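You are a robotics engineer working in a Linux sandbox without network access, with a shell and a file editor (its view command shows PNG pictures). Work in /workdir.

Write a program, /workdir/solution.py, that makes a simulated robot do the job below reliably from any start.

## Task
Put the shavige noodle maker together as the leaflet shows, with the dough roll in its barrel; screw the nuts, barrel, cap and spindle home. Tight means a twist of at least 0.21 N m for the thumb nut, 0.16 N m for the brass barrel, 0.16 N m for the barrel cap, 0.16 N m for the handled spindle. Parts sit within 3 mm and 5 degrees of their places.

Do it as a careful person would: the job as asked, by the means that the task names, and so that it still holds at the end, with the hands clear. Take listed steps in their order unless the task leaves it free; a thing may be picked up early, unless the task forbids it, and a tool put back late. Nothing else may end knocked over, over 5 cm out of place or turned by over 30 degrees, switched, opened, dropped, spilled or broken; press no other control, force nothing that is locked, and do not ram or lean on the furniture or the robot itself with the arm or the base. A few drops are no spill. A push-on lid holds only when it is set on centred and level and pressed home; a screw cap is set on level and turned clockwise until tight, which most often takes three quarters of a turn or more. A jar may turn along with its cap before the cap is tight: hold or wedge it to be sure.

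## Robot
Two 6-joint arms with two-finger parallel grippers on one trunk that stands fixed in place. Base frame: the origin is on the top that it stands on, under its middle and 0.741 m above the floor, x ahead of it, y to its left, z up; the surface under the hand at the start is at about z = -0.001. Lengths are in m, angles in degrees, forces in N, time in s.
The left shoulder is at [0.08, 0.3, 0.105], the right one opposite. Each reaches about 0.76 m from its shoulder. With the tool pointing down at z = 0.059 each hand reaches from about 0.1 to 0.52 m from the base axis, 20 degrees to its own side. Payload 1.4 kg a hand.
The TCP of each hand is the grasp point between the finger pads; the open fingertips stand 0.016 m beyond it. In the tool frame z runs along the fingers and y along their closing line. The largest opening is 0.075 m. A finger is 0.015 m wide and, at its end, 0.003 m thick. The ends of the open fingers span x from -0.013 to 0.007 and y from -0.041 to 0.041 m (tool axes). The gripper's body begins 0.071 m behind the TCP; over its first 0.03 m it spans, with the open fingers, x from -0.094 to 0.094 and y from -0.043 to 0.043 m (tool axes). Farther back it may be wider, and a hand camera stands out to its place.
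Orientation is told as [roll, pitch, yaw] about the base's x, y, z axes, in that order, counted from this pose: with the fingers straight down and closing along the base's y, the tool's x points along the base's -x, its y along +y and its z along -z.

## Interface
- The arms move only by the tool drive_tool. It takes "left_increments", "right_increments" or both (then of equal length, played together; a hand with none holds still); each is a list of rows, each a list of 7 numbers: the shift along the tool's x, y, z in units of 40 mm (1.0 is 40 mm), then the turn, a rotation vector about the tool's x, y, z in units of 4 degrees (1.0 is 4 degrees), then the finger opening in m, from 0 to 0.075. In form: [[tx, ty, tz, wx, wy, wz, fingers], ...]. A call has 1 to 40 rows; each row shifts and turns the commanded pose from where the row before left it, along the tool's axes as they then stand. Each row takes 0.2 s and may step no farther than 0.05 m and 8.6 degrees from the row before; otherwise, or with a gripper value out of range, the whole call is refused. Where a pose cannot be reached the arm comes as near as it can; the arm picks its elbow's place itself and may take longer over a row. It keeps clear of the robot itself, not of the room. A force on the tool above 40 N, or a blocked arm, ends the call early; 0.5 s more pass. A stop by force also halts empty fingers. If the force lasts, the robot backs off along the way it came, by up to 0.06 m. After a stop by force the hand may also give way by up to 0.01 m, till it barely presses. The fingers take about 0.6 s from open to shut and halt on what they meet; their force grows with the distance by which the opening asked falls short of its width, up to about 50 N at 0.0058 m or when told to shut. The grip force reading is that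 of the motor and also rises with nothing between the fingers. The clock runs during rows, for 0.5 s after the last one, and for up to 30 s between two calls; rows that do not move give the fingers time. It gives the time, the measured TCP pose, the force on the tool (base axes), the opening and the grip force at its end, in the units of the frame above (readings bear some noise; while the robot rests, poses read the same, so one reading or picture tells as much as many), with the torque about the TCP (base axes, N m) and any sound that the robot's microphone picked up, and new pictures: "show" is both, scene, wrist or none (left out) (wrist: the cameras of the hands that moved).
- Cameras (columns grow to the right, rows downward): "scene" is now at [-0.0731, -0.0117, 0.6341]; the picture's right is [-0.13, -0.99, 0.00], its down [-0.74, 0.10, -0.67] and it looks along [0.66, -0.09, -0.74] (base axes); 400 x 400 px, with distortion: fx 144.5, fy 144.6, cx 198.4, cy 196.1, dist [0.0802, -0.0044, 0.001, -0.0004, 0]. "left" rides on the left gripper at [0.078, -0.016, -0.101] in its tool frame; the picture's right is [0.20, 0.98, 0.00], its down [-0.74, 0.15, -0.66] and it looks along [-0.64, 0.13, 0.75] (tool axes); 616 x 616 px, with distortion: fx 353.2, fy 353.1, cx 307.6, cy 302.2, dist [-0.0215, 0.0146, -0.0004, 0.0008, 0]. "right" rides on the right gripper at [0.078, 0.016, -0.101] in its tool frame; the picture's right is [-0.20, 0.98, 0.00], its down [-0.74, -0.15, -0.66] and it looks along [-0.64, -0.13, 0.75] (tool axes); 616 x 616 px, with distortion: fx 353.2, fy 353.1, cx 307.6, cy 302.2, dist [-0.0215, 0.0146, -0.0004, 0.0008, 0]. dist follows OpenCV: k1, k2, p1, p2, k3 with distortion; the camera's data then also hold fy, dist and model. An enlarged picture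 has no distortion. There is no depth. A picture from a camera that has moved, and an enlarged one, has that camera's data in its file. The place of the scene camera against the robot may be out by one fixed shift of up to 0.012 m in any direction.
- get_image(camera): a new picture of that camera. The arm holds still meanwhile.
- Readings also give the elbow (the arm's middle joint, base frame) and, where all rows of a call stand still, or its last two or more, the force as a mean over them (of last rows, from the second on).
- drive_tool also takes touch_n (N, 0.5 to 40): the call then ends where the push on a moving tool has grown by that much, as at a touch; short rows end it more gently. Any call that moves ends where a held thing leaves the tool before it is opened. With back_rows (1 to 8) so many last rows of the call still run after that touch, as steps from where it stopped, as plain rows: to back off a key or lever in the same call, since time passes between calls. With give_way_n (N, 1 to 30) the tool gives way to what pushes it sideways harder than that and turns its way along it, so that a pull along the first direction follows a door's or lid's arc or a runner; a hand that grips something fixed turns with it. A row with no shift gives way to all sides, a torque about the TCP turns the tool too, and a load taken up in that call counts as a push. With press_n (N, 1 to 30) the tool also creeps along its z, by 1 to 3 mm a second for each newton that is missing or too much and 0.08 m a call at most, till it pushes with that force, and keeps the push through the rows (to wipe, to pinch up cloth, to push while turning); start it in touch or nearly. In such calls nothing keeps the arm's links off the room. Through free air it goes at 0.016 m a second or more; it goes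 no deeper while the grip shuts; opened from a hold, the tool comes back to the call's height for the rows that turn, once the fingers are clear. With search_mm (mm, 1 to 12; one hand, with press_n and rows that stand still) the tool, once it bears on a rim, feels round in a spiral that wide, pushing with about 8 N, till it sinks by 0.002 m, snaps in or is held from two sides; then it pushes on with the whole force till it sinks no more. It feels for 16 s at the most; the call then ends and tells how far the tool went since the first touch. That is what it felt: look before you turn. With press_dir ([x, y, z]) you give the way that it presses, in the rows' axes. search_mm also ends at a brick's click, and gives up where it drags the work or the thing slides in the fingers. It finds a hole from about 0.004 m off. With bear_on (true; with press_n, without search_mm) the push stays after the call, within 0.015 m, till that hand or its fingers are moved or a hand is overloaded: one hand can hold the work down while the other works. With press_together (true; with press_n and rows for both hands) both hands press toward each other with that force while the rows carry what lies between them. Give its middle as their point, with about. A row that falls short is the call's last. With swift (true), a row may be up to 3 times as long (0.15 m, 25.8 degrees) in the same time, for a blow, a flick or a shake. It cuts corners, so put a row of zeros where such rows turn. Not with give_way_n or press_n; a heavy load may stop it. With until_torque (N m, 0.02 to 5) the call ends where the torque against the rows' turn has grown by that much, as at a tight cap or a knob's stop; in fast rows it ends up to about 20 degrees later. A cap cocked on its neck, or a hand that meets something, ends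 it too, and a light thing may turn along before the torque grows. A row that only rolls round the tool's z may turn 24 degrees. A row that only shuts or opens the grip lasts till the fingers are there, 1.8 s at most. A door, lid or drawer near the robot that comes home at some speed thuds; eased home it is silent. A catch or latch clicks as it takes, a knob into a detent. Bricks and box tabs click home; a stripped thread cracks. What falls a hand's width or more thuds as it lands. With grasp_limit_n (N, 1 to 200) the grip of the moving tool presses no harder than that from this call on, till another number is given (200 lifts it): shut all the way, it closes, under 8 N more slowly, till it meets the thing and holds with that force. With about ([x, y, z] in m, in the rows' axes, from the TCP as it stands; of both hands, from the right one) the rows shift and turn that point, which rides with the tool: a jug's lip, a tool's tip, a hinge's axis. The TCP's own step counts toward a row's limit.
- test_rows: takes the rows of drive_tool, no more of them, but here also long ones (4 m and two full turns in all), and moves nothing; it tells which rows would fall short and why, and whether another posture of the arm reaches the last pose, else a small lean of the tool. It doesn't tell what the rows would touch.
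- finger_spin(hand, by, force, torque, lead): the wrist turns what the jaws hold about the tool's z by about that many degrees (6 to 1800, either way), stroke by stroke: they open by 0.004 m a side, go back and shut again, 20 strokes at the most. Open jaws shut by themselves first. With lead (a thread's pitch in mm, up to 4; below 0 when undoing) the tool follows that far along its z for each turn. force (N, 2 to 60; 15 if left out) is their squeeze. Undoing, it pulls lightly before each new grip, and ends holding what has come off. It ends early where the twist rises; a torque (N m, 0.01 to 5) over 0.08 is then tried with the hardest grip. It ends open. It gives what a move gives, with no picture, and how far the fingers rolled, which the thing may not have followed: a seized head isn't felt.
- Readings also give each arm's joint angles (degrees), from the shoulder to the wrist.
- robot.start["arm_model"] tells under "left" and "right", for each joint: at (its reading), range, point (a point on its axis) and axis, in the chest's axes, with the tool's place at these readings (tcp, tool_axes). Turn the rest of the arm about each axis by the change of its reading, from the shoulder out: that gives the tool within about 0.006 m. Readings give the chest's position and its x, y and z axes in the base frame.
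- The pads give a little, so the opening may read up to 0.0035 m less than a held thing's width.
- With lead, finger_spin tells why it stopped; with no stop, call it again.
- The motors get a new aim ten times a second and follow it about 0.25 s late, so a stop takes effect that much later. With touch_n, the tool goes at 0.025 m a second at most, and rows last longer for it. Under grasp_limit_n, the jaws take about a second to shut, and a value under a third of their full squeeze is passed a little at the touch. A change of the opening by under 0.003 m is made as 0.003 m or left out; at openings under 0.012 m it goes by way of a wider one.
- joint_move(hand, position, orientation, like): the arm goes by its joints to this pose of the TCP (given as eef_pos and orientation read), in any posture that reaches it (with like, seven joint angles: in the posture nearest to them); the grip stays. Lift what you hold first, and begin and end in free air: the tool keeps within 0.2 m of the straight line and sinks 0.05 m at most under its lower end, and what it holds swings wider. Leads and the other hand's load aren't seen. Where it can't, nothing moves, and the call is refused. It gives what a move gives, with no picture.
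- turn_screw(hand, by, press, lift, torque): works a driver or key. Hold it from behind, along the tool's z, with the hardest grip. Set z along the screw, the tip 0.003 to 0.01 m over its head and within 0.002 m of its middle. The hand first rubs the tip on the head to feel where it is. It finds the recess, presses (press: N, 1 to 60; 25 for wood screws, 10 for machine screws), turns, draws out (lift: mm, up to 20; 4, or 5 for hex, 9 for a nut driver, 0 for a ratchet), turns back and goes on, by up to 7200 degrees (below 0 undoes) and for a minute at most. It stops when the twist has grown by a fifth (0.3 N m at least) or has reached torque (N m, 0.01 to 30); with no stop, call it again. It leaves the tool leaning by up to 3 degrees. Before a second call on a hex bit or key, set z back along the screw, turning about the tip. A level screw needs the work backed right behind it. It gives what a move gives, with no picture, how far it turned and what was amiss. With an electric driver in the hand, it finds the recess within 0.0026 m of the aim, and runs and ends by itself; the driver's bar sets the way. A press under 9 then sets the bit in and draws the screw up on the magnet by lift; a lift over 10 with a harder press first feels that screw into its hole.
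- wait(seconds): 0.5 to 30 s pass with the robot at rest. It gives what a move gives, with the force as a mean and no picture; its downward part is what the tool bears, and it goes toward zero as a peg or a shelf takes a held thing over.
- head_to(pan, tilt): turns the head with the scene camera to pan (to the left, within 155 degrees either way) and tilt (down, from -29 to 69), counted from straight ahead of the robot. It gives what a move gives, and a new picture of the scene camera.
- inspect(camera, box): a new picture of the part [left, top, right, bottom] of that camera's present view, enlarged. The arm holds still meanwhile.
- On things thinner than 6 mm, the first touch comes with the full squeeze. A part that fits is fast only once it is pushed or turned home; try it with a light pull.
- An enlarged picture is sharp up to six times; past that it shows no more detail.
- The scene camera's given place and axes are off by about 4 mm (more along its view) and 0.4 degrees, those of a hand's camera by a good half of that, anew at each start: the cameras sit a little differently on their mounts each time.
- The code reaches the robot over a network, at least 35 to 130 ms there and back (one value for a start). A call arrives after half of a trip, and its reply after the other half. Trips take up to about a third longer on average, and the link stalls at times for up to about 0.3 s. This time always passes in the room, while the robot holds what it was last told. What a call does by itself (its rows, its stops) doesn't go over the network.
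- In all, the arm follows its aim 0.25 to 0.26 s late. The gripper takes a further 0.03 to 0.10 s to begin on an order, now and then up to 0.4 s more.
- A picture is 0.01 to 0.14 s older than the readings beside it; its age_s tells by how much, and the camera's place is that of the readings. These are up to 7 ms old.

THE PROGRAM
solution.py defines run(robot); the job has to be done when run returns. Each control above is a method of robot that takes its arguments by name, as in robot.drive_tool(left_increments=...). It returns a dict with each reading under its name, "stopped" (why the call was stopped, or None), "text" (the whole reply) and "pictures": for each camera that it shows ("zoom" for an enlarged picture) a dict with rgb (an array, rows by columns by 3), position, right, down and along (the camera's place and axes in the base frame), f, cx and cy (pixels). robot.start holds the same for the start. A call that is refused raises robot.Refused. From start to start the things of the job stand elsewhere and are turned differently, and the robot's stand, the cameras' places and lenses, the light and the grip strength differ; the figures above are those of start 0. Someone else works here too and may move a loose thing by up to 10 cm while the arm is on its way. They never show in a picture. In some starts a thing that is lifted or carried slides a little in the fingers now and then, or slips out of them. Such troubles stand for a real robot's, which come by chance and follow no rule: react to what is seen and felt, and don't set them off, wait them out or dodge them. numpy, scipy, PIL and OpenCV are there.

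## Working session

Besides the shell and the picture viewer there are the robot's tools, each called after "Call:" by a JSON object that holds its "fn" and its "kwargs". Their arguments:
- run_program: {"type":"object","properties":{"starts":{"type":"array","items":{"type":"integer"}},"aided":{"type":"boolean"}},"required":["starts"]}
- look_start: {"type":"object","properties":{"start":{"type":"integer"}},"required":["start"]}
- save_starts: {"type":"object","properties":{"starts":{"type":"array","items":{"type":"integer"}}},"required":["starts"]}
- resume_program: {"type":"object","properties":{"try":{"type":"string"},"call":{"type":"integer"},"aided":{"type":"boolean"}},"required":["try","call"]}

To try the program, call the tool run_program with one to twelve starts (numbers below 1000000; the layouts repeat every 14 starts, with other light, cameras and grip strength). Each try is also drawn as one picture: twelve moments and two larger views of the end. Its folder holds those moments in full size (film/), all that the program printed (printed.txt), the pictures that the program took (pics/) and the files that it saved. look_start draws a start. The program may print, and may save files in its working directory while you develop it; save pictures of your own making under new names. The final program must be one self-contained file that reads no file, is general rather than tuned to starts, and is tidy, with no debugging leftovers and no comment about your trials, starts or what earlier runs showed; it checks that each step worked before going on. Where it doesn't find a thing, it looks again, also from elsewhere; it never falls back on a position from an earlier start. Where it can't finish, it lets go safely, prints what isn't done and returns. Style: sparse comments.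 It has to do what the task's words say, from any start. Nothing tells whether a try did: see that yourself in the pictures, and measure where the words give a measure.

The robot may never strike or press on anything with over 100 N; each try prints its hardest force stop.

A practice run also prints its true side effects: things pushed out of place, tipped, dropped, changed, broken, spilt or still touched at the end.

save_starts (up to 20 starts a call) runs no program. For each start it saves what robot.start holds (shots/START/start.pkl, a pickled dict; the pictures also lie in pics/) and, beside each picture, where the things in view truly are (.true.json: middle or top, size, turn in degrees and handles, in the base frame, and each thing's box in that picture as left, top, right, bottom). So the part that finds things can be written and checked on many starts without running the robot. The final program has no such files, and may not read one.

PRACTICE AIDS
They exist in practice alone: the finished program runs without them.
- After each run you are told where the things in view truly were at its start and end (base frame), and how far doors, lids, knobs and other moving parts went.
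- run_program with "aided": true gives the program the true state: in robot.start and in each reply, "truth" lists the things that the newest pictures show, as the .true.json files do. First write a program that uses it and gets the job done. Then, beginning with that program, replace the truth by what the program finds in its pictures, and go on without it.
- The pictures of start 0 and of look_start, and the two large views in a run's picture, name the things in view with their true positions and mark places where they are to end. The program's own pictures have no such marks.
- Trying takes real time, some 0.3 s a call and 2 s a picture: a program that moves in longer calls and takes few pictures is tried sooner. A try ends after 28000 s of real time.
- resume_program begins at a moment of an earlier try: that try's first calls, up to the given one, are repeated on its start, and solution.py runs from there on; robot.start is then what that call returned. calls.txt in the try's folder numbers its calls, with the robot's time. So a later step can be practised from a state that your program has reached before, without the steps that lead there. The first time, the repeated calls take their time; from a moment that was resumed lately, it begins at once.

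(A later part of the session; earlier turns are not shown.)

View /workdir/v/a.png

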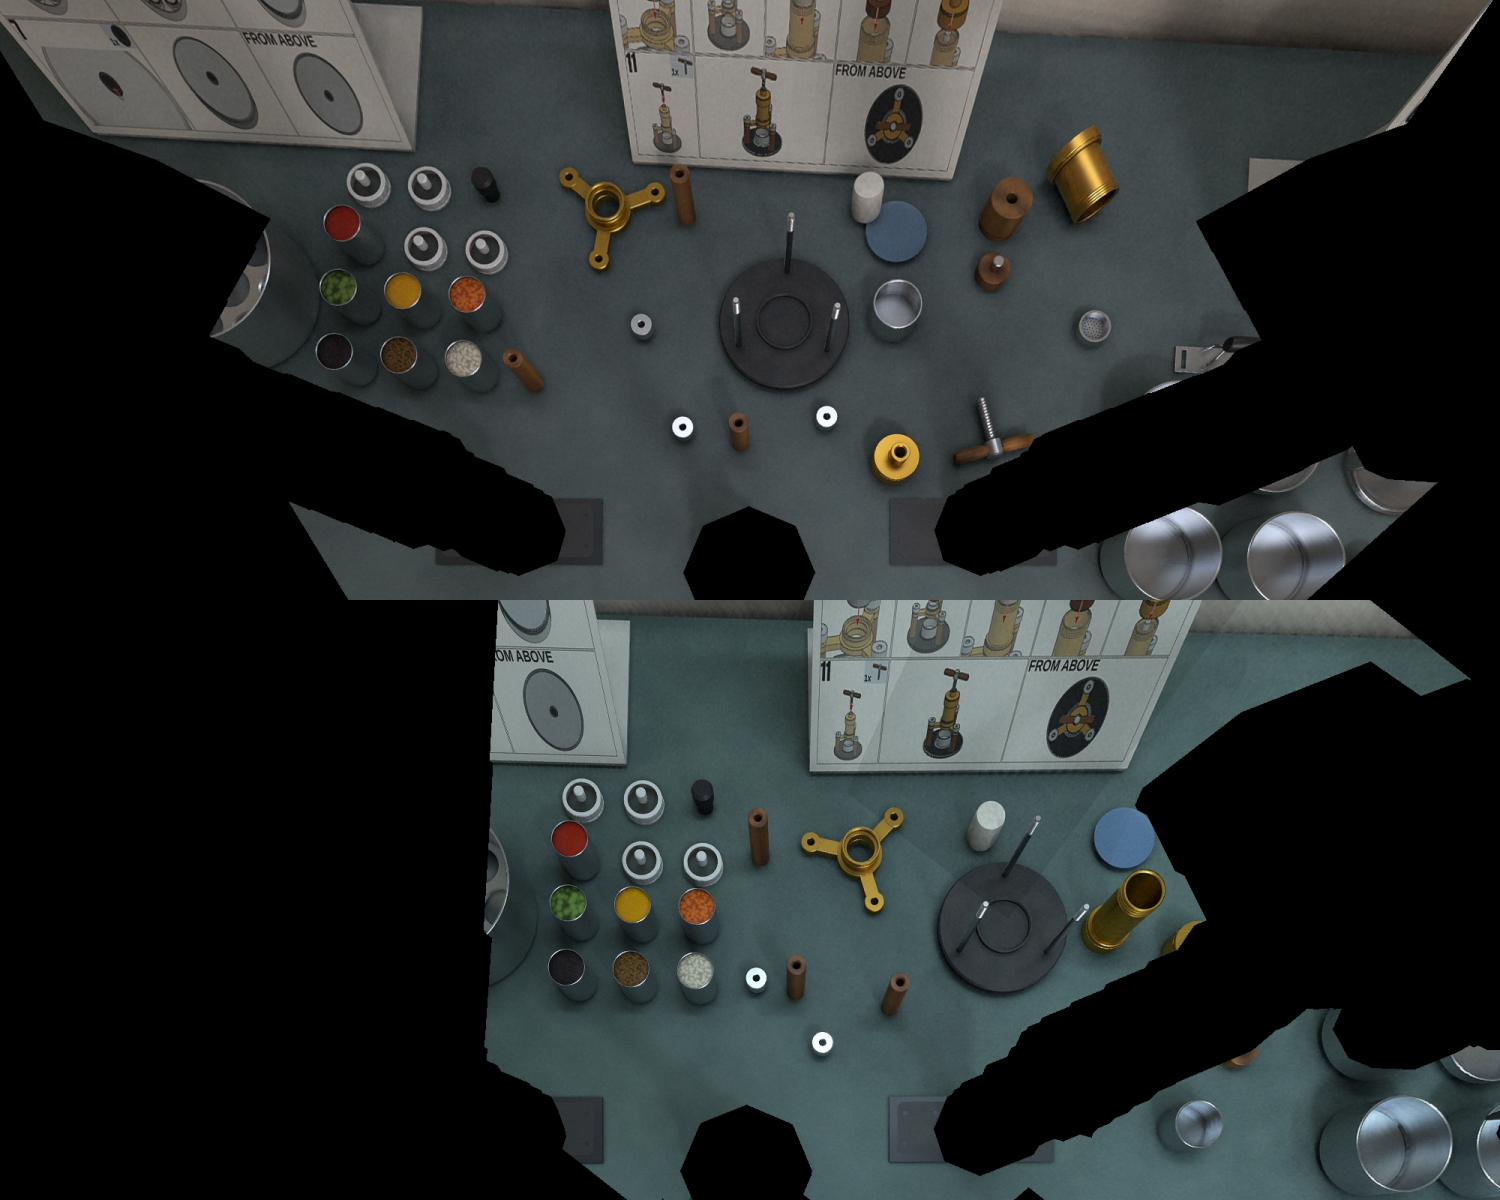

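```bash
cd /workdir && wc -l dev/*.py tools/*.py && cat solution.py
```

```text
   83 dev/a_geom.py
    8 dev/aid.py
  141 dev/b_solids.py
   39 dev/c_shapes.py
  157 dev/d_vision.py
   24 dev/dbg.py
   54 dev/devtools.py
   72 dev/e_chain.py
   99 dev/exp1.py
   70 dev/f_body.py
  131 dev/g_arm.py
  124 dev/h_bench.py
  110 dev/i_sight.py
   55 dev/j_survey.py
   35 dev/kin0.py
  108 dev/old_hands.py
   38 dev/refine.py
   18 dev/simple.py
    4 tools/ed.py
   41 tools/errfit.py
   21 tools/errfit2.py
   19 tools/lm.py
   12 tools/mont.py
   15 tools/show.py
 1478 total
import sys; sys.path.insert(0,'/workdir/dev')
from j_survey import *
from devtools import *
class E(Survey,Debug): pass
def run(robot):
    t=time.time(); e=E(Rec(robot))
    for a in e.arms: e.park(a,0)
    v=e.overview(); cv2.imwrite('over.png',v.rgb[...,::-1]); pickle.dump((v.f,v.centre,v.pose,np.packbits(v.valid)),open('over.pkl','wb')); e.save('over')
    import resource
    e.log(time.time()-t,time.process_time(),resource.getrusage(0).ru_maxrss/1e3)
```

```bash
cd /workdir/dev && cat a_geom.py b_solids.py c_shapes.py
```

```text
import copy

import cv2
import numpy as np
from scipy import ndimage
from scipy.optimize import least_squares
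from scipy.spatial import ConvexHull
from scipy.spatial.transform import Rotation

MM = 0.001
DEG = np.pi / 180
TWIST = np.array([MM, MM, MM, DEG, DEG, DEG])
X, Y, Z = np.eye(3)
DOWN = np.diag([-1.0, 1.0, -1.0])
norm = np.linalg.norm


class Trouble(Exception):
    """A step did not work out."""


def unit(v):
    return v / np.maximum(norm(v, axis=-1, keepdims=True), 1e-12)


def rot(vector):
    return Rotation.from_rotvec(vector).as_matrix()


def rotvec(matrix):
    return Rotation.from_matrix(matrix).as_rotvec()


def frame(p=(0, 0, 0), R=np.eye(3)):
    p, R = np.asarray(p, float), np.asarray(R, float)
    T = np.zeros(np.broadcast_shapes(p.shape[:-1], R.shape[:-2]) + (4, 4))
    T[..., :3, :3], T[..., :3, 3], T[..., 3, 3] = R, p, 1
    return T


def inv(T):
    return np.linalg.inv(T)


def apply(T, points):
    return np.asarray(points) @ T[:3, :3].T + T[:3, 3]


def shifted(T, by):
    return frame(by) @ T


def nudged(T, twist):
    """T shifted and turned about its own origin, both along the outer axes."""
    return frame(T[:3, 3] + twist[:3], rot(twist[3:]) @ T[:3, :3])


def gap(T, U):
    """The twist that takes T to U."""
    return np.r_[U[:3, 3] - T[:3, 3], rotvec(U[:3, :3] @ T[:3, :3].T)]


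def turned(T, point, vector):
    return frame(point, rot(vector)) @ frame(-np.asarray(point)) @ T


def swing(a, b):
    """The shortest rotation vector from direction a to direction b."""
    axis = np.cross(a, b)
    return unit(axis) * np.arctan2(norm(axis), np.dot(a, b))


def heading(v):
    return np.arctan2(v[1], v[0])


def wrap(angle, period=2 * np.pi):
    return (angle + period / 2) % period - period / 2


def grip_axes(yaw, lean):
    """Tool axes with a level closing line and the fingers leaning towards the heading yaw."""
    return rot(np.multiply.outer(yaw, Z)) @ rot(np.multiply.outer(-lean, Y)) @ DOWN
from a_geom import *


class Turned:
    """A solid of revolution. Profile rows: radius and height in mm, and how well that rim shows."""

    def __init__(self, profile, at=np.eye(4), flank=1.0):
        profile = np.array(profile, float)
        self.r, self.z, self.weight = profile[:, 0] * MM, profile[:, 1] * MM, profile[:, 2]
        self.dr, self.dz = np.roll(self.r, -1) - self.r, np.roll(self.z, -1) - self.z
        self.normal = unit(np.c_[self.dz, -self.dr])
        self.at, self.back, self.flank = at, inv(at), flank
        self.middle = Z * (self.z.max() + self.z.min()) / 2
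        self.reach = np.hypot(self.r.max(), np.ptp(self.z) / 2)

    def ring(self, r, z, angle):
        r, z, angle = np.broadcast_arrays(r, z, angle)
        return apply(self.at, np.c_[r * np.cos(angle), r * np.sin(angle), z])

    def edges(self, eye, step):
        """Rows of point, tangent and weight along the rims and flanks."""
        eye, rows = apply(self.back, eye), [np.zeros((0, 7))]
        lift = 2e-5 * unit(self.normal + np.roll(self.normal, 1, 0))
        for k in np.flatnonzero(self.weight):
            n = int(np.clip(2 * np.pi * self.r[k] / step, 10, 160))
            angle = np.arange(n) * 2 * np.pi / n
            along = np.c_[-np.sin(angle), np.cos(angle), 0 * angle] @ self.at[:3, :3].T
            rows.append(np.c_[self.ring(self.r[k] + lift[k, 0], self.z[k] + lift[k, 1], angle), along,
                              np.full(n, self.weight[k])])
        for k in np.flatnonzero((self.dz > 2.5 * MM) & (self.flank > 0)):
            nr, nz = self.normal[k]
            cos = (nr * self.r[k] - nz * (eye[2] - self.z[k])) / (nr * np.hypot(*eye[:2]) + 1e-12)
            if abs(cos) < 1:
                n = max(2, int(self.dz[k] * np.hypot(*eye[:2]) / norm(eye) / step))
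                s = (np.arange(n) + 0.5) / n
                for sign in (-1, 1):
                    p = self.ring(self.r[k] + s * self.dr[k] + 2e-5, self.z[k] + s * self.dz[k],
                                  heading(eye) + sign * np.arccos(cos))
                    rows.append(np.c_[p, np.tile(unit(p[-1] - p[0]), (n, 1)), np.full(n, self.flank)])
        return np.vstack(rows)

    def hides(self, eye, points):
        p = apply(self.back, points)
        d = apply(self.back, eye) - p
        hidden = norm(np.cross(p - self.middle, unit(d)), axis=1) < self.reach
        p, d = p[hidden].T[..., None], d[hidden].T[..., None]
        flat = self.dz == 0
        with np.errstate(all="ignore"):
            t = (self.z[flat] - p[2]) / d[2]
            s = (np.hypot(p[0] + t * d[0], p[1] + t * d[1]) - self.r[flat]) / self.dr[flat]
            hit = ((t > 0) & (t < 1) & (s >= 0) & (s <= 1)).any(1)
            z, dz, slope = self.z[~flat], self.dz[~flat], self.dr[~flat] / self.dz[~flat]
            r, dr = self.r[~flat] + slope * (p[2] - z), slope * d[2]
            a, b = d[0] ** 2 + d[1] ** 2 - dr ** 2, p[0] * d[0] + p[1] * d[1] - r * dr
            root = np.sqrt(b ** 2 - a * (p[0] ** 2 + p[1] ** 2 - r ** 2))
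            for t in ((root - b) / a, (-root - b) / a):
                s = (p[2] + t * d[2] - z) / dz
                hit |= ((t > 0) & (t < 1) & (s >= 0) & (s <= 1)).any(1)
        hidden[hidden] = hit
        return hidden

    def skin(self, step):
        rings = []
        for r, z, dr, dz, out in zip(self.r, self.z, self.dr, self.dz, 1e-4 * self.normal):
            n = int(np.ceil(np.hypot(dr, dz) / step)) if r + dr / 2 > 0 else 0
            for s in (np.arange(n) + 0.5) / max(n, 1):
                m = max(4, int(2 * np.pi * (r + s * dr) / step))
                rings.append(self.ring(r + s * dr + out[0], z + s * dz + out[1], np.arange(m) * 2 * np.pi / m))
        return np.vstack(rings)

    def distance(self, points):
        p = apply(self.back, points)
        r, z = np.hypot(p[..., :1], p[..., 1:2]) - self.r, p[..., 2:] - self.z
        s = np.clip((r * self.dr + z * self.dz) / (self.dr ** 2 + self.dz ** 2), 0, 1)
        crossings = ((z >= 0) != (z >= self.dz)) & ((r * self.dz - z * self.dr) * self.dz < 0)
        return np.hypot(r - s * self.dr, z - s * self.dz).min(-1) * (1 - 2 * (crossings.sum(-1) % 2))


class Block:
    """A convex solid from its corners in mm; lines name the pairs of corners whose edges show."""

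    def __init__(self, corners, at=np.eye(4), lines=()):
        self.corners = apply(at, np.array(corners, float) * MM)
        hull = ConvexHull(self.corners)
        self.planes, self.faces, self.lines = np.unique(hull.equations.round(7), axis=0), hull.simplices, lines

    def edges(self, eye, step):
        rows = [np.zeros((0, 7))]
        for line in self.lines:
            a, b = self.corners[list(line)]
            n = max(2, int(norm(b - a) / step))
            p = a + np.outer((np.arange(n) + 0.5) / n, b - a)
            rows.append(np.c_[p + 2e-3 * (p - self.corners.mean(0)), np.tile(unit(b - a), (n, 1)), np.ones(n)])
        return np.vstack(rows)

    def hides(self, eye, points):
        near, far = points @ self.planes[:, :3].T + self.planes[:, 3], self.planes @ np.r_[eye, 1]
        t = near / np.where(near == far, 1e-12, near - far)
        enter, leave = np.where(near > 0, t, 0).max(1), np.where(far > 0, t, 1).min(1)
        return (enter < leave) & ~((near > 0) & (far > 0)).any(1)

    def skin(self, step):
        points = [self.corners]
        for a, b, c in self.corners[self.faces]:
            n = int(max(norm(b - a), norm(c - a), norm(c - b)) / step) + 1
            i, j = np.triu_indices(n + 1)
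            points.append(a + np.outer(i / n, b - a) + np.outer(1 - j / n, c - a))
        points = np.vstack(points)
        return points[np.unique(np.round(points / step), axis=0, return_index=True)[1]]

    def distance(self, points):
        return (points @ self.planes[:, :3].T + self.planes[:, 3]).max(-1)


class Group:
    """Solids set at a pose within a larger body."""

    def __init__(self, solids, at):
        self.solids, self.at, self.back = solids, at, inv(at)

    def edges(self, eye, step):
        rows = np.vstack([s.edges(apply(self.back, eye), step) for s in self.solids])
        return np.c_[apply(self.at, rows[:, :3]), rows[:, 3:6] @ self.at[:3, :3].T, rows[:, 6]]

    def hides(self, eye, points):
        return hidden([(self.solids, self.at)], eye, points)


def box(xs, ys, zs):
    return [(x, y, z) for x in xs for y in ys for z in zs]


def hidden(bodies, eye, points):
    """Which points lie behind one of the bodies, given as (solids, pose)."""
    mask = np.zeros(len(points), bool)
    for solids, pose in bodies:
        back = inv(pose)
        local_eye, local = apply(back, eye), apply(back, points)
        for solid in solids:
            mask[~mask] = solid.hides(local_eye, local[~mask])
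    return mask
from b_solids import *

THIRDS = [frame(R=rot(Z * a * DEG)) for a in (0, 120, 240)]
STUDS = [T @ frame((0.066, 0, 0)) for T in THIRDS]
ACROSS = frame((0, 0, 0.0665), rot(Y * np.pi / 2))
SHAPES = {
    "base": [Turned([(0, 0, 0), (84, 0, 0), (85, 1.3, .4), (85, 10, 1), (83, 12, .5), (0, 12, 0)]),
             Turned([(32.1, 12.1, .4), (36.8, 12.1, .3), (36.8, 15.3, 0), (36.2, 16, .5), (33.6, 16, .5),
                     (32.1, 14.4, .5)], flank=0)]
    + [Turned([(0, 12.1, 0), (4, 12.1, .5), (4, 77.5, 0), (0, 77.5, 0)], T, .7) for T in STUDS]
    + [Turned([(0, 77.5, 0), (4, 77.5, 3), (4, 93, 0), (3, 95, 3), (0, 95, 0)], T, 3) for T in STUDS],
    "cup": [Turned([(0, 0, 0), (29.5, 0, 0), (31, 1.6, .5), (31, 29.2, .4), (30.4, 30, 1), (29, 30, .5),
                    (28.3, 29.2, .4), (28.3, 2.7, 0), (0, 2.7, 0)], flank=.3)],
    "leg": [Turned([(4.65, 0, 0), (11.4, 0, 0), (12, 0.6, 1), (12, 59.3, .5), (11.4, 60, .5), (6.15, 60, .5),
                    (4.65, 58.5, 1)])],
    "collar": [Turned([(18, 0, 0), (29.7, 0.3, 1), (29.7, 8, 1), (24.6, 8, 0), (24.6, 19, .3), (24, 20, .5),
                       (22.4, 20, .3), (21.2, 19, .5), (21.2, 16, 0), (18, 16, .5)])]
    + [Turned([(4.8, 0.3, .5), (13, 0.3, 1), (13, 7.4, 1), (12.4, 8, 0), (5.4, 8, 0), (4.8, 7.4, 2)], T) for T in STUDS]
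    + [Block(box((28, 57), (-8.8, 8.8), (0.3, 7.2)), T, [(0, 4), (1, 5), (2, 6), (3, 7)]) for T in THIRDS],
    "nut": [Turned([(4.4, 0, 0), (9, 0, 0), (9, 5, 0), (13.8, 5.5, .3), (13.8, 15.2, .2), (13.27, 16, 1), (4.85, 16, .6),
                    (4.4, 15.4, .6)], flank=.2)],
    "sieve": [Turned([(0, 0, 0), (19.5, 0, 0), (20.5, 1, .4), (20.5, 12, 1), (17.5, 12, .5), (17.5, 3, 0), (0, 3, 0)],
                     flank=.2)],
    "barrel": [Turned([(26, 0, .5), (29.3, 0.2, 1), (29.3, 12.3, .5), (28.6, 12.5, 0), (28.6, 15.2, 0), (27.9, 16, .5),
                       (24.5, 16.1, .5), (24.5, 74.5, 0), (24, 75, 1), (22.5, 75, .5), (21.5, 74, 1),
                       (21.5, 12, 0), (26, 12, 0)])],
    "dough": [Turned([(0, 0, 0), (18, 0, 1), (19, 5, 0), (19, 31, 0), (18, 36, 1), (0, 36, 0)])],
    "piston": [Turned([(0, 0, 0), (19, 0, 0), (20.5, 1.5, 1), (20.5, 13, 1), (19.5, 14, .5), (0, 14, 0)]),
               Turned([(0, 14, 0), (7, 14, 0), (7, 24.5, 1), (6, 25.5, 1), (0, 25.5, 0)], flank=.2)],
    "cap": [Turned([(26, 0, .5), (29.3, 0.7, 1), (29.3, 20.5, .4), (28.9, 21, 0), (28.9, 24.2, .6), (28.2, 25, 1),
                    (12, 25, .2), (12, 40.2, .6), (11.3, 41, 1), (8, 41, .5), (6.65, 39.3, 1), (6.65, 21, 0),
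                    (26, 21, 0)])],
    "holder": [Turned([(0, 0, 0), (25.75, 0.5, 1), (25.75, 35, 1), (24.75, 36, 0), (7.75, 36, .5), (6.75, 35, 1),
                       (6.75, 6, 0), (0, 6, 0)])],
    "spindle": [Turned([(0, 0, 0), (5, 0, 1), (6, 1, 0), (6, 56.5, 0), (10, 56.5, 1), (10, 75, .5), (8, 77, .5),
                        (0, 77, 0)], flank=.7),
                Turned([(0, -52, 0), (5, -52, 1), (7.5, -48.75, 0), (8.3, -31, 0), (7, -10, 0), (7, 10, 0), (8.3, 31, 0),
                        (7.5, 48.75, 0), (5, 52, 1), (0, 52, 0)], ACROSS)],
}
```

```bash
cd /workdir/dev && cat d_vision.py e_chain.py f_body.py
```

```text
from c_shapes import *


class View:
    """An undistorted picture, the pose of its camera and the bodies that may stand in the way."""

    BINS = 12

    def __init__(self, rgb, f, centre, pose, screens=(), valid=None):
        self.rgb, self.f, self.centre, self.pose = rgb, f, np.array(centre, float), pose
        self.screens = list(screens)
        self.valid = np.ones(rgb.shape[:2], bool) if valid is None else valid
        smooth = cv2.GaussianBlur(np.sqrt(rgb.astype(np.float32) + 8), (0, 0), 0.8)
        self.gx, self.gy = (cv2.Scharr(smooth, cv2.CV_32F, k, 1 - k) / 32 for k in (1, 0))
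        self.grain = max(0.03, np.median(norm(self.gx[::3, ::3], axis=2)[self.valid[::3, ::3]]))
        self.maps = {}

    def behind(self, screens):
        twin = copy.copy(self)
        twin.screens = self.screens + screens
        return twin

    def project(self, points):
        c = (points - self.pose[:3, 3]) @ self.pose[:3, :3]
        return c[..., :2] / np.maximum(c[..., 2:], 1e-4) * self.f + self.centre

    def on_plane(self, pixels, z):
        x = (np.asarray(pixels, float) - self.centre) / self.f
        rays = np.concatenate([x, np.ones_like(x[..., :1])], -1) @ self.pose[:3, :3].T
        return self.pose[:3, 3] + rays * (z - self.pose[2, 3]) / rays[..., 2:]

    def sees(self, points):
        u, v = np.round(self.project(points)).astype(int).T
        seen = (u > 2) & (v > 2) & (u < self.valid.shape[1] - 3) & (v < self.valid.shape[0] - 3)
        seen[seen] = self.valid[v[seen], u[seen]]
        seen[seen] = ~hidden(self.screens, self.pose[:3, 3], points[seen])
        return seen

    def edge_maps(self, cell):
        """For each direction, how near an edge of that direction is, on a grid of cell pixels."""
        if cell not in self.maps:
            xx, yy, xy = (cv2.GaussianBlur(cv2.transform(a * b, np.ones((1, 3))), (0, 0), 0.7) for a, b in
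                          ((self.gx, self.gx), (self.gy, self.gy), (self.gx, self.gy)))
            power, angle = cv2.cartToPolar(xx - yy, 2 * xy)
            strength, maps = power / (power + float(4.5 * self.grain) ** 2), []
            for k in range(self.BINS):
                m = strength * np.exp(4 * np.cos(angle - 2 * np.pi * k / self.BINS) - 4)
                m = cv2.dilate(m, np.ones((cell | 1, cell | 1)))[::cell, ::cell]
                maps.append(np.pad(cv2.GaussianBlur(m, (0, 0), 0.8), 1))
            self.maps[cell] = np.array(maps)
        return self.maps[cell]

    def edges_across(self, pixels, normals, reach):
        """Offsets and strengths of the edges met along each normal."""
        steps = np.arange(-reach - 1, reach + 2)
        where = (pixels[:, None] + steps[:, None] * normals[:, None]).astype(np.float32)
        gx, gy = (cv2.remap(g, where, None, cv2.INTER_LINEAR) for g in (self.gx, self.gy))
        nx, ny = normals.T[..., None, None]
        across, along = norm(gx * nx + gy * ny, axis=2), norm(gy * nx - gx * ny, axis=2)
        a, b, c = across[:, :-2], across[:, 1:-1], across[:, 2:]
        power = np.maximum(b ** 2 - 4 * along[:, 1:-1] ** 2, 0) * (b > a) * (b >= c)
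        offsets = steps[1:-1] + np.clip((c - a) / np.maximum(4 * b - 2 * a - 2 * c, 1e-6), -0.5, 0.5)
        return offsets, power / (power + (3 * self.grain) ** 2)


class Outline:
    """The edges of a body as one view should show them."""

    def __init__(self, solids, pose, view, spacing=5):
        eye = view.pose[:3, 3]
        local_eye = apply(inv(pose), eye)
        rows = np.vstack([s.edges(local_eye, spacing * norm(local_eye) / view.f) for s in solids])
        rows = rows[~hidden([(solids, np.eye(4))], local_eye, rows[:, :3])]
        self.whole = rows[:, 6].sum()
        rows = rows[view.sees(apply(pose, rows[:, :3]))]
        self.points, self.weights = apply(pose, rows[:, :3]), rows[:, 6]
        self.pixels = view.project(self.points)
        along = view.project(self.points + 1e-5 * rows[:, 3:6] @ pose[:3, :3].T) - self.pixels
        self.normals = unit(along[:, ::-1] * [1, -1])
        moves = [*np.eye(3)] + [np.cross(axis, self.points - pose[:3, 3]) for axis in np.eye(3)]
        self.flow = np.stack([(view.project(self.points + 1e-6 * m) - self.pixels) / 1e-6 for m in moves], -1)


class Fit:
    """A body's pose pulled onto the edges in some views.

    score is the share of its unhidden edges that the pictures show, seen the share that is unhidden,
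    and info the inverse covariance that the pictures give for a twist of the pose.
    """

    def __init__(self, solids, pose, prior, views, widths=(4, 1.6, 0.8), start=None):
        self.pose = pose if start is None else start
        self.score, self.seen, self.info = 0.0, 0.0, np.zeros((6, 6))
        stiffness = inv(prior + 1e-12 * np.eye(6))
        for width in widths:
            lines = [(Outline(solids, self.pose, v), v) for v in views]
            whole = sum(o.whole for o, _ in lines)
            lines = [(o, v) for o, v in lines if len(o.weights) > 5]
            if not lines:
                self.score = self.seen = 0.0
                return
            found = [v.edges_across(o.pixels, o.normals, int(3 * width) + 2) for o, v in lines]
            offsets, strengths = (np.vstack(column) for column in zip(*found))
            slope = np.vstack([np.einsum("nk,nkj->nj", o.normals, o.flow) for o, _ in lines])
            weights = np.concatenate([o.weights for o, _ in lines])
            trust = min(1.0, 60 / weights.sum())
            away, twist = gap(pose, self.pose), np.zeros(6)
            for sigma in np.maximum(width * np.array([1, 1, 0.85, 0.7, 0.6, 0.5, 0.5]), 0.7):
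                misses = offsets - (slope @ twist)[:, None]
                likely = strengths * np.exp(-0.5 * (misses / sigma) ** 2)
                total = likely.sum(1)
                pull = weights * trust / (total + 0.15) / max(sigma / 1.4, 0.7) ** 2
                self.info = slope.T @ (slope * (pull * total)[:, None])
                push = slope.T @ (pull * (likely * misses).sum(1)) - stiffness @ (away + twist)
                twist = twist + np.linalg.solve(self.info + stiffness, push)
            self.pose = nudged(self.pose, twist)
            misses = offsets - (slope @ twist)[:, None]
            self.score = np.average((strengths * np.exp(-0.5 * (misses / 1.3) ** 2)).max(1), weights=weights)
            self.seen = weights.sum() / whole


def spread(shift, turn):
    """A covariance from deviations in mm and degrees, one for all axes or one for each."""
    return np.diag(np.r_[np.ones(3) * shift * MM, np.ones(3) * turn * DEG] ** 2)


def slide(solids, pose, prior, view, cell, keep):
    """The best places for a body's outline when it is slid over the picture, as (score, pose)."""
    line = Outline(solids, pose, view, 3 + cell)
    if len(line.weights) < 8:
        return []
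    pick = slice(None, None, len(line.weights) // 260 + 1)
    flow = np.average(line.flow, 0, line.weights)
    scatter = flow @ prior @ flow.T + np.eye(2)
    limit = np.minimum(3 * np.sqrt(np.diag(scatter)), 300) // cell + 1
    grid = cell * np.stack(np.meshgrid(*(np.arange(-n, n + 1) for n in limit)), -1)
    far = np.einsum("...i,ij,...j", grid, inv(scatter), grid)
    gain, near = prior @ flow.T @ inv(scatter), far < 10
    maps = view.edge_maps(cell)
    where = (line.pixels[pick, :, None] + line.flow[pick] @ gain @ grid[near].T) / cell + 1.5
    u, v = (np.clip(where[:, k], 0, maps.shape[2 - k] - 1).astype(int) for k in (0, 1))
    bins = np.round(np.arctan2(*line.normals[pick].T[::-1]) / np.pi * View.BINS).astype(int) % View.BINS
    score = np.zeros(far.shape)
    score[near] = np.average(maps[bins[:, None], v, u], 0, line.weights[pick]) * (1 - 0.008 * far[near])
    peaks = np.argwhere((score == ndimage.maximum_filter(score, 5)) & (score > 0.75 * score.max()))
    peaks = sorted(map(tuple, peaks), key=lambda at: -score[at])[:keep]
    return [(score[at], nudged(pose, gain @ grid[at])) for at in peaks]


def locate(solids, guesses, prior, views, cell=4, keep=3):
    """The best fit of a body near any of the guessed poses."""
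    starts = [(score, guess, start) for guess in guesses
              for score, start in slide(solids, guess, prior, views[0], cell, keep)]
    starts = sorted(starts, key=lambda s: -s[0])[:keep] or [(0, guesses[0], guesses[0])]
    widths = (1.2 * cell, 0.6 * cell, 1.4, 0.8)
    return max((Fit(solids, guess, prior, views, widths, start) for _, guess, start in starts),
               key=lambda fit: fit.score)
from d_vision import *


class Chain:
    """Kinematics of one arm: a yaw joint, three parallel pitch joints, a side tilt and a roll."""

    NEUTRAL = np.array([0, 0, 90, 0, 90, 0]) * DEG
    USED = [0, 1, 3, 4, 5, 6]
    FLEX = np.array([0, 1.7, 1.0, 4.6, 13, 0]) * DEG

    def __init__(self, model, chest):
        self.stand = np.eye(4)
        self.points = np.array(model["point"])[self.USED] + chest
        self.axes = unit(np.array(model["axis"])[self.USED])
        self.limits = np.array(model["range"])[self.USED] * DEG
        self.zero = np.array(model["at"])[self.USED] * DEG
        self.home = frame(np.add(model["tcp"], chest), rot(rotvec(np.array(model["tool_axes"]).T)))
        links = self.links(self.NEUTRAL)
        self.points = np.array([apply(L, p) for L, p in zip(links, self.points)])
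        self.axes = np.round([L[:3, :3] @ a for L, a in zip(links, self.axes)])
        self.home = links[-1] @ self.home
        self.zero = self.NEUTRAL
        self.wrist = np.array([self.points[4, 0], self.points[0, 1], self.points[5, 2]])

    def links(self, q):
        T, links = self.stand, []
        for j, (point, axis) in enumerate(zip(self.points, self.axes)):
            R = rot(np.multiply.outer(q[..., j] - self.zero[j], axis))
            T = T @ frame(point - R @ point, R)
            links.append(T)
        return np.stack(links, -3)

    def forward(self, q):
        return self.links(q)[..., -1, :, :] @ self.home

    def inverse(self, T):
        """Joint angles for tool poses, elbow up; nan where out of reach."""
        G = inv(self.stand) @ T @ inv(self.home)
        R = G[..., :3, :3]
        w = R @ self.wrist + G[..., :3, 3] - self.points[0]
        yaw = np.arctan2(w[..., 1], w[..., 0])
        R = rot(np.multiply.outer(-yaw, Z)) @ R
        pitch = np.arctan2(-R[..., 2, 0], R[..., 0, 0])
        side = np.arcsin(np.clip(R[..., 1, 0], -1, 1))
        roll = np.arctan2(-R[..., 1, 2], R[..., 1, 1])
        foot, upper, fore, hand = np.diff(np.vstack([self.points[:4], self.wrist]) @ [1, 0, -1j])
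        span = np.hypot(w[..., 0], w[..., 1]) - 1j * w[..., 2] - foot - hand * np.exp(1j * pitch)
        cos = (abs(span) ** 2 - abs(upper) ** 2 - abs(fore) ** 2) / (2 * abs(upper * fore))
        elbow = np.arccos(np.clip(cos, -1, 1)) - np.angle(fore / upper)
        shoulder = np.angle(span / (upper + fore * np.exp(1j * elbow)))
        q = np.stack([yaw, shoulder, elbow, wrap(pitch - shoulder - elbow), side, roll], -1)
        return np.where((abs(cos) < 1)[..., None], q * self.axes.sum(1) + self.zero, np.nan)

    def raised(self, q, height):
        """The posture with the tool that much higher, by shoulder and elbow alone."""
        goal, steps = self.forward(q)[:3, 3] + height * Z, np.eye(6)[1:3]
        for _ in range(4):
            here, *there = self.forward(np.vstack([q, q + 1e-6 * steps]))[:, :3, 3]
            effect = (there - here) / 1e-6
            q = q + np.linalg.solve(effect @ effect.T + 1e-3 * np.eye(2), effect @ (goal - here)) @ steps
        return q

    def droop(self, q):
        """How far the hand's weight bends each joint beyond its reading."""
        links = self.links(q)[..., :3, :]
        points = np.einsum("...jab,jb->...ja", links[..., :3], self.points) + links[..., 3]
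        axes = np.einsum("...jab,jb->...ja", links[..., :3], self.axes)
        return self.FLEX * (np.cross(Z, points[..., 5:, :] - points) * axes).sum(-1)

    def margin(self, q):
        """How far the nearest joint is from the end of its range."""
        return np.nan_to_num(np.minimum(q - self.limits[:, 0], self.limits[:, 1] - q), nan=-1.0).min(-1)
from e_chain import *


def finger(side):
    tip = [(5.8, 0, 16), (5.8, 2.5, 16), (-4.7, 0, 16), (-4.7, 2.5, 16)]
    knee = [(5.9, 0, -10.7), (5.9, 7.5, -10.7), (-17.6, 0, 1.2), (-17.6, 6, 1.2)]
    root = [(12, 5.7, -52), (6.1, 24.6, -52), (-77, 5.7, -52), (-77, 19.7, -52)]
    pieces = [(tip + knee, [(0, 1), (0, 2), (1, 5), (2, 6)]), (knee + root, [(2, 6)]),
              (box((-91, 12), (5, 33), (-68, -52)), [])]
    return [Block(np.multiply(corners, (1, side, 1)), lines=lines) for corners, lines in pieces]


def beads(a, b, radius, count):
    return np.c_[np.linspace(a, b, count), np.full(count, radius)]


def dots(solids, steps):
    return np.vstack([np.insert(s.skin(step * MM), 3, step * MM / 6, 1) for s, step in zip(solids, steps)])


OPEN = 0.075
TIP = 0.012 * Z
FINGERS = {side: finger(side) for side in (-1, 1)}
PALM = [Block(box((-91, 9), (-46, 46), (-80, -60))), Block(box((-100, -12), (-32, 32), (-190, -80)))]
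FINGER_DOTS = {side: dots(FINGERS[side], (6, 11, 16)) for side in FINGERS}
PALM_DOTS = dots(PALM[:1], (16,))
POLE = np.vstack([beads((0, 0, 0.02), (0, 0, 0.08), 0.062, 3), beads((0, 0, 0.1), (-0.02, 0, 0.6), 0.04, 14)])


def gripper(tool, width):
    return [(FINGERS[side], tool @ frame(Y * side * width / 2)) for side in FINGERS] + [(PALM, tool)]


def carried(poses, balls):
    """Balls (x, y, z, radius) as they lie for each of the poses."""
    centres = balls[:, :3] @ np.swapaxes(poses[..., :3, :3], -1, -2) + poses[..., None, :3, 3]
    return np.concatenate([centres, np.broadcast_to(balls[:, 3:], centres.shape[:-1] + (1,))], -1)


def apart(a, b):
    """The least distance between two sets of balls."""
    p, q = a[..., :3], np.swapaxes(b[..., :3], -1, -2)
    squares = (p ** 2).sum(-1, keepdims=True) + (q ** 2).sum(-2, keepdims=True) - 2 * p @ q
    return (np.sqrt(np.maximum(squares, 0)) - a[..., 3:] - b[..., None, :, 3]).min((-1, -2))


class Hull:
    """The room that one arm takes up, as balls."""

    def __init__(self, chain, camera):
        self.chain = chain
        foot, shoulder, elbow, wrist, side, roll = chain.points
        self.links = [np.vstack([beads(foot * (1, 1, 0.2), foot, 0.042, 3), beads(shoulder, shoulder, 0.052, 1)]),
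                      beads(shoulder, elbow, 0.04, 9),
                      np.vstack([beads(elbow, elbow + 0.06 * Z, 0.046, 3), beads(elbow + 0.06 * Z, wrist, 0.036, 9)]),
                      beads(wrist + 0.03 * X, side + 0.03 * Z, 0.043, 3),
                      beads(chain.wrist, roll + 0.03 * X, 0.036, 3)]
        self.lens = np.vstack([beads(camera + (0.01, 0, -0.011), camera, 0.021, 1),
                               beads(camera, (-0.02, 0, -0.115), 0.009, 7),
                               beads((-0.086, 0, -0.09), (-0.086, 0, -0.105), 0.022, 2)])

    def hand(self, width):
        fingers = [FINGER_DOTS[side] + (0, side * width / 2, 0, 0) for side in FINGERS]
        return np.vstack(fingers + [PALM_DOTS, self.lens])

    def balls(self, q, hand):
        """The balls of each link and, last, those of the hand."""
        links = self.chain.links(q)
        poses = [links[..., k, :, :] for k in range(5)] + [links[..., 5, :, :] @ self.chain.home]
        return [carried(pose, balls) for pose, balls in zip(poses, self.links + [hand])]
```

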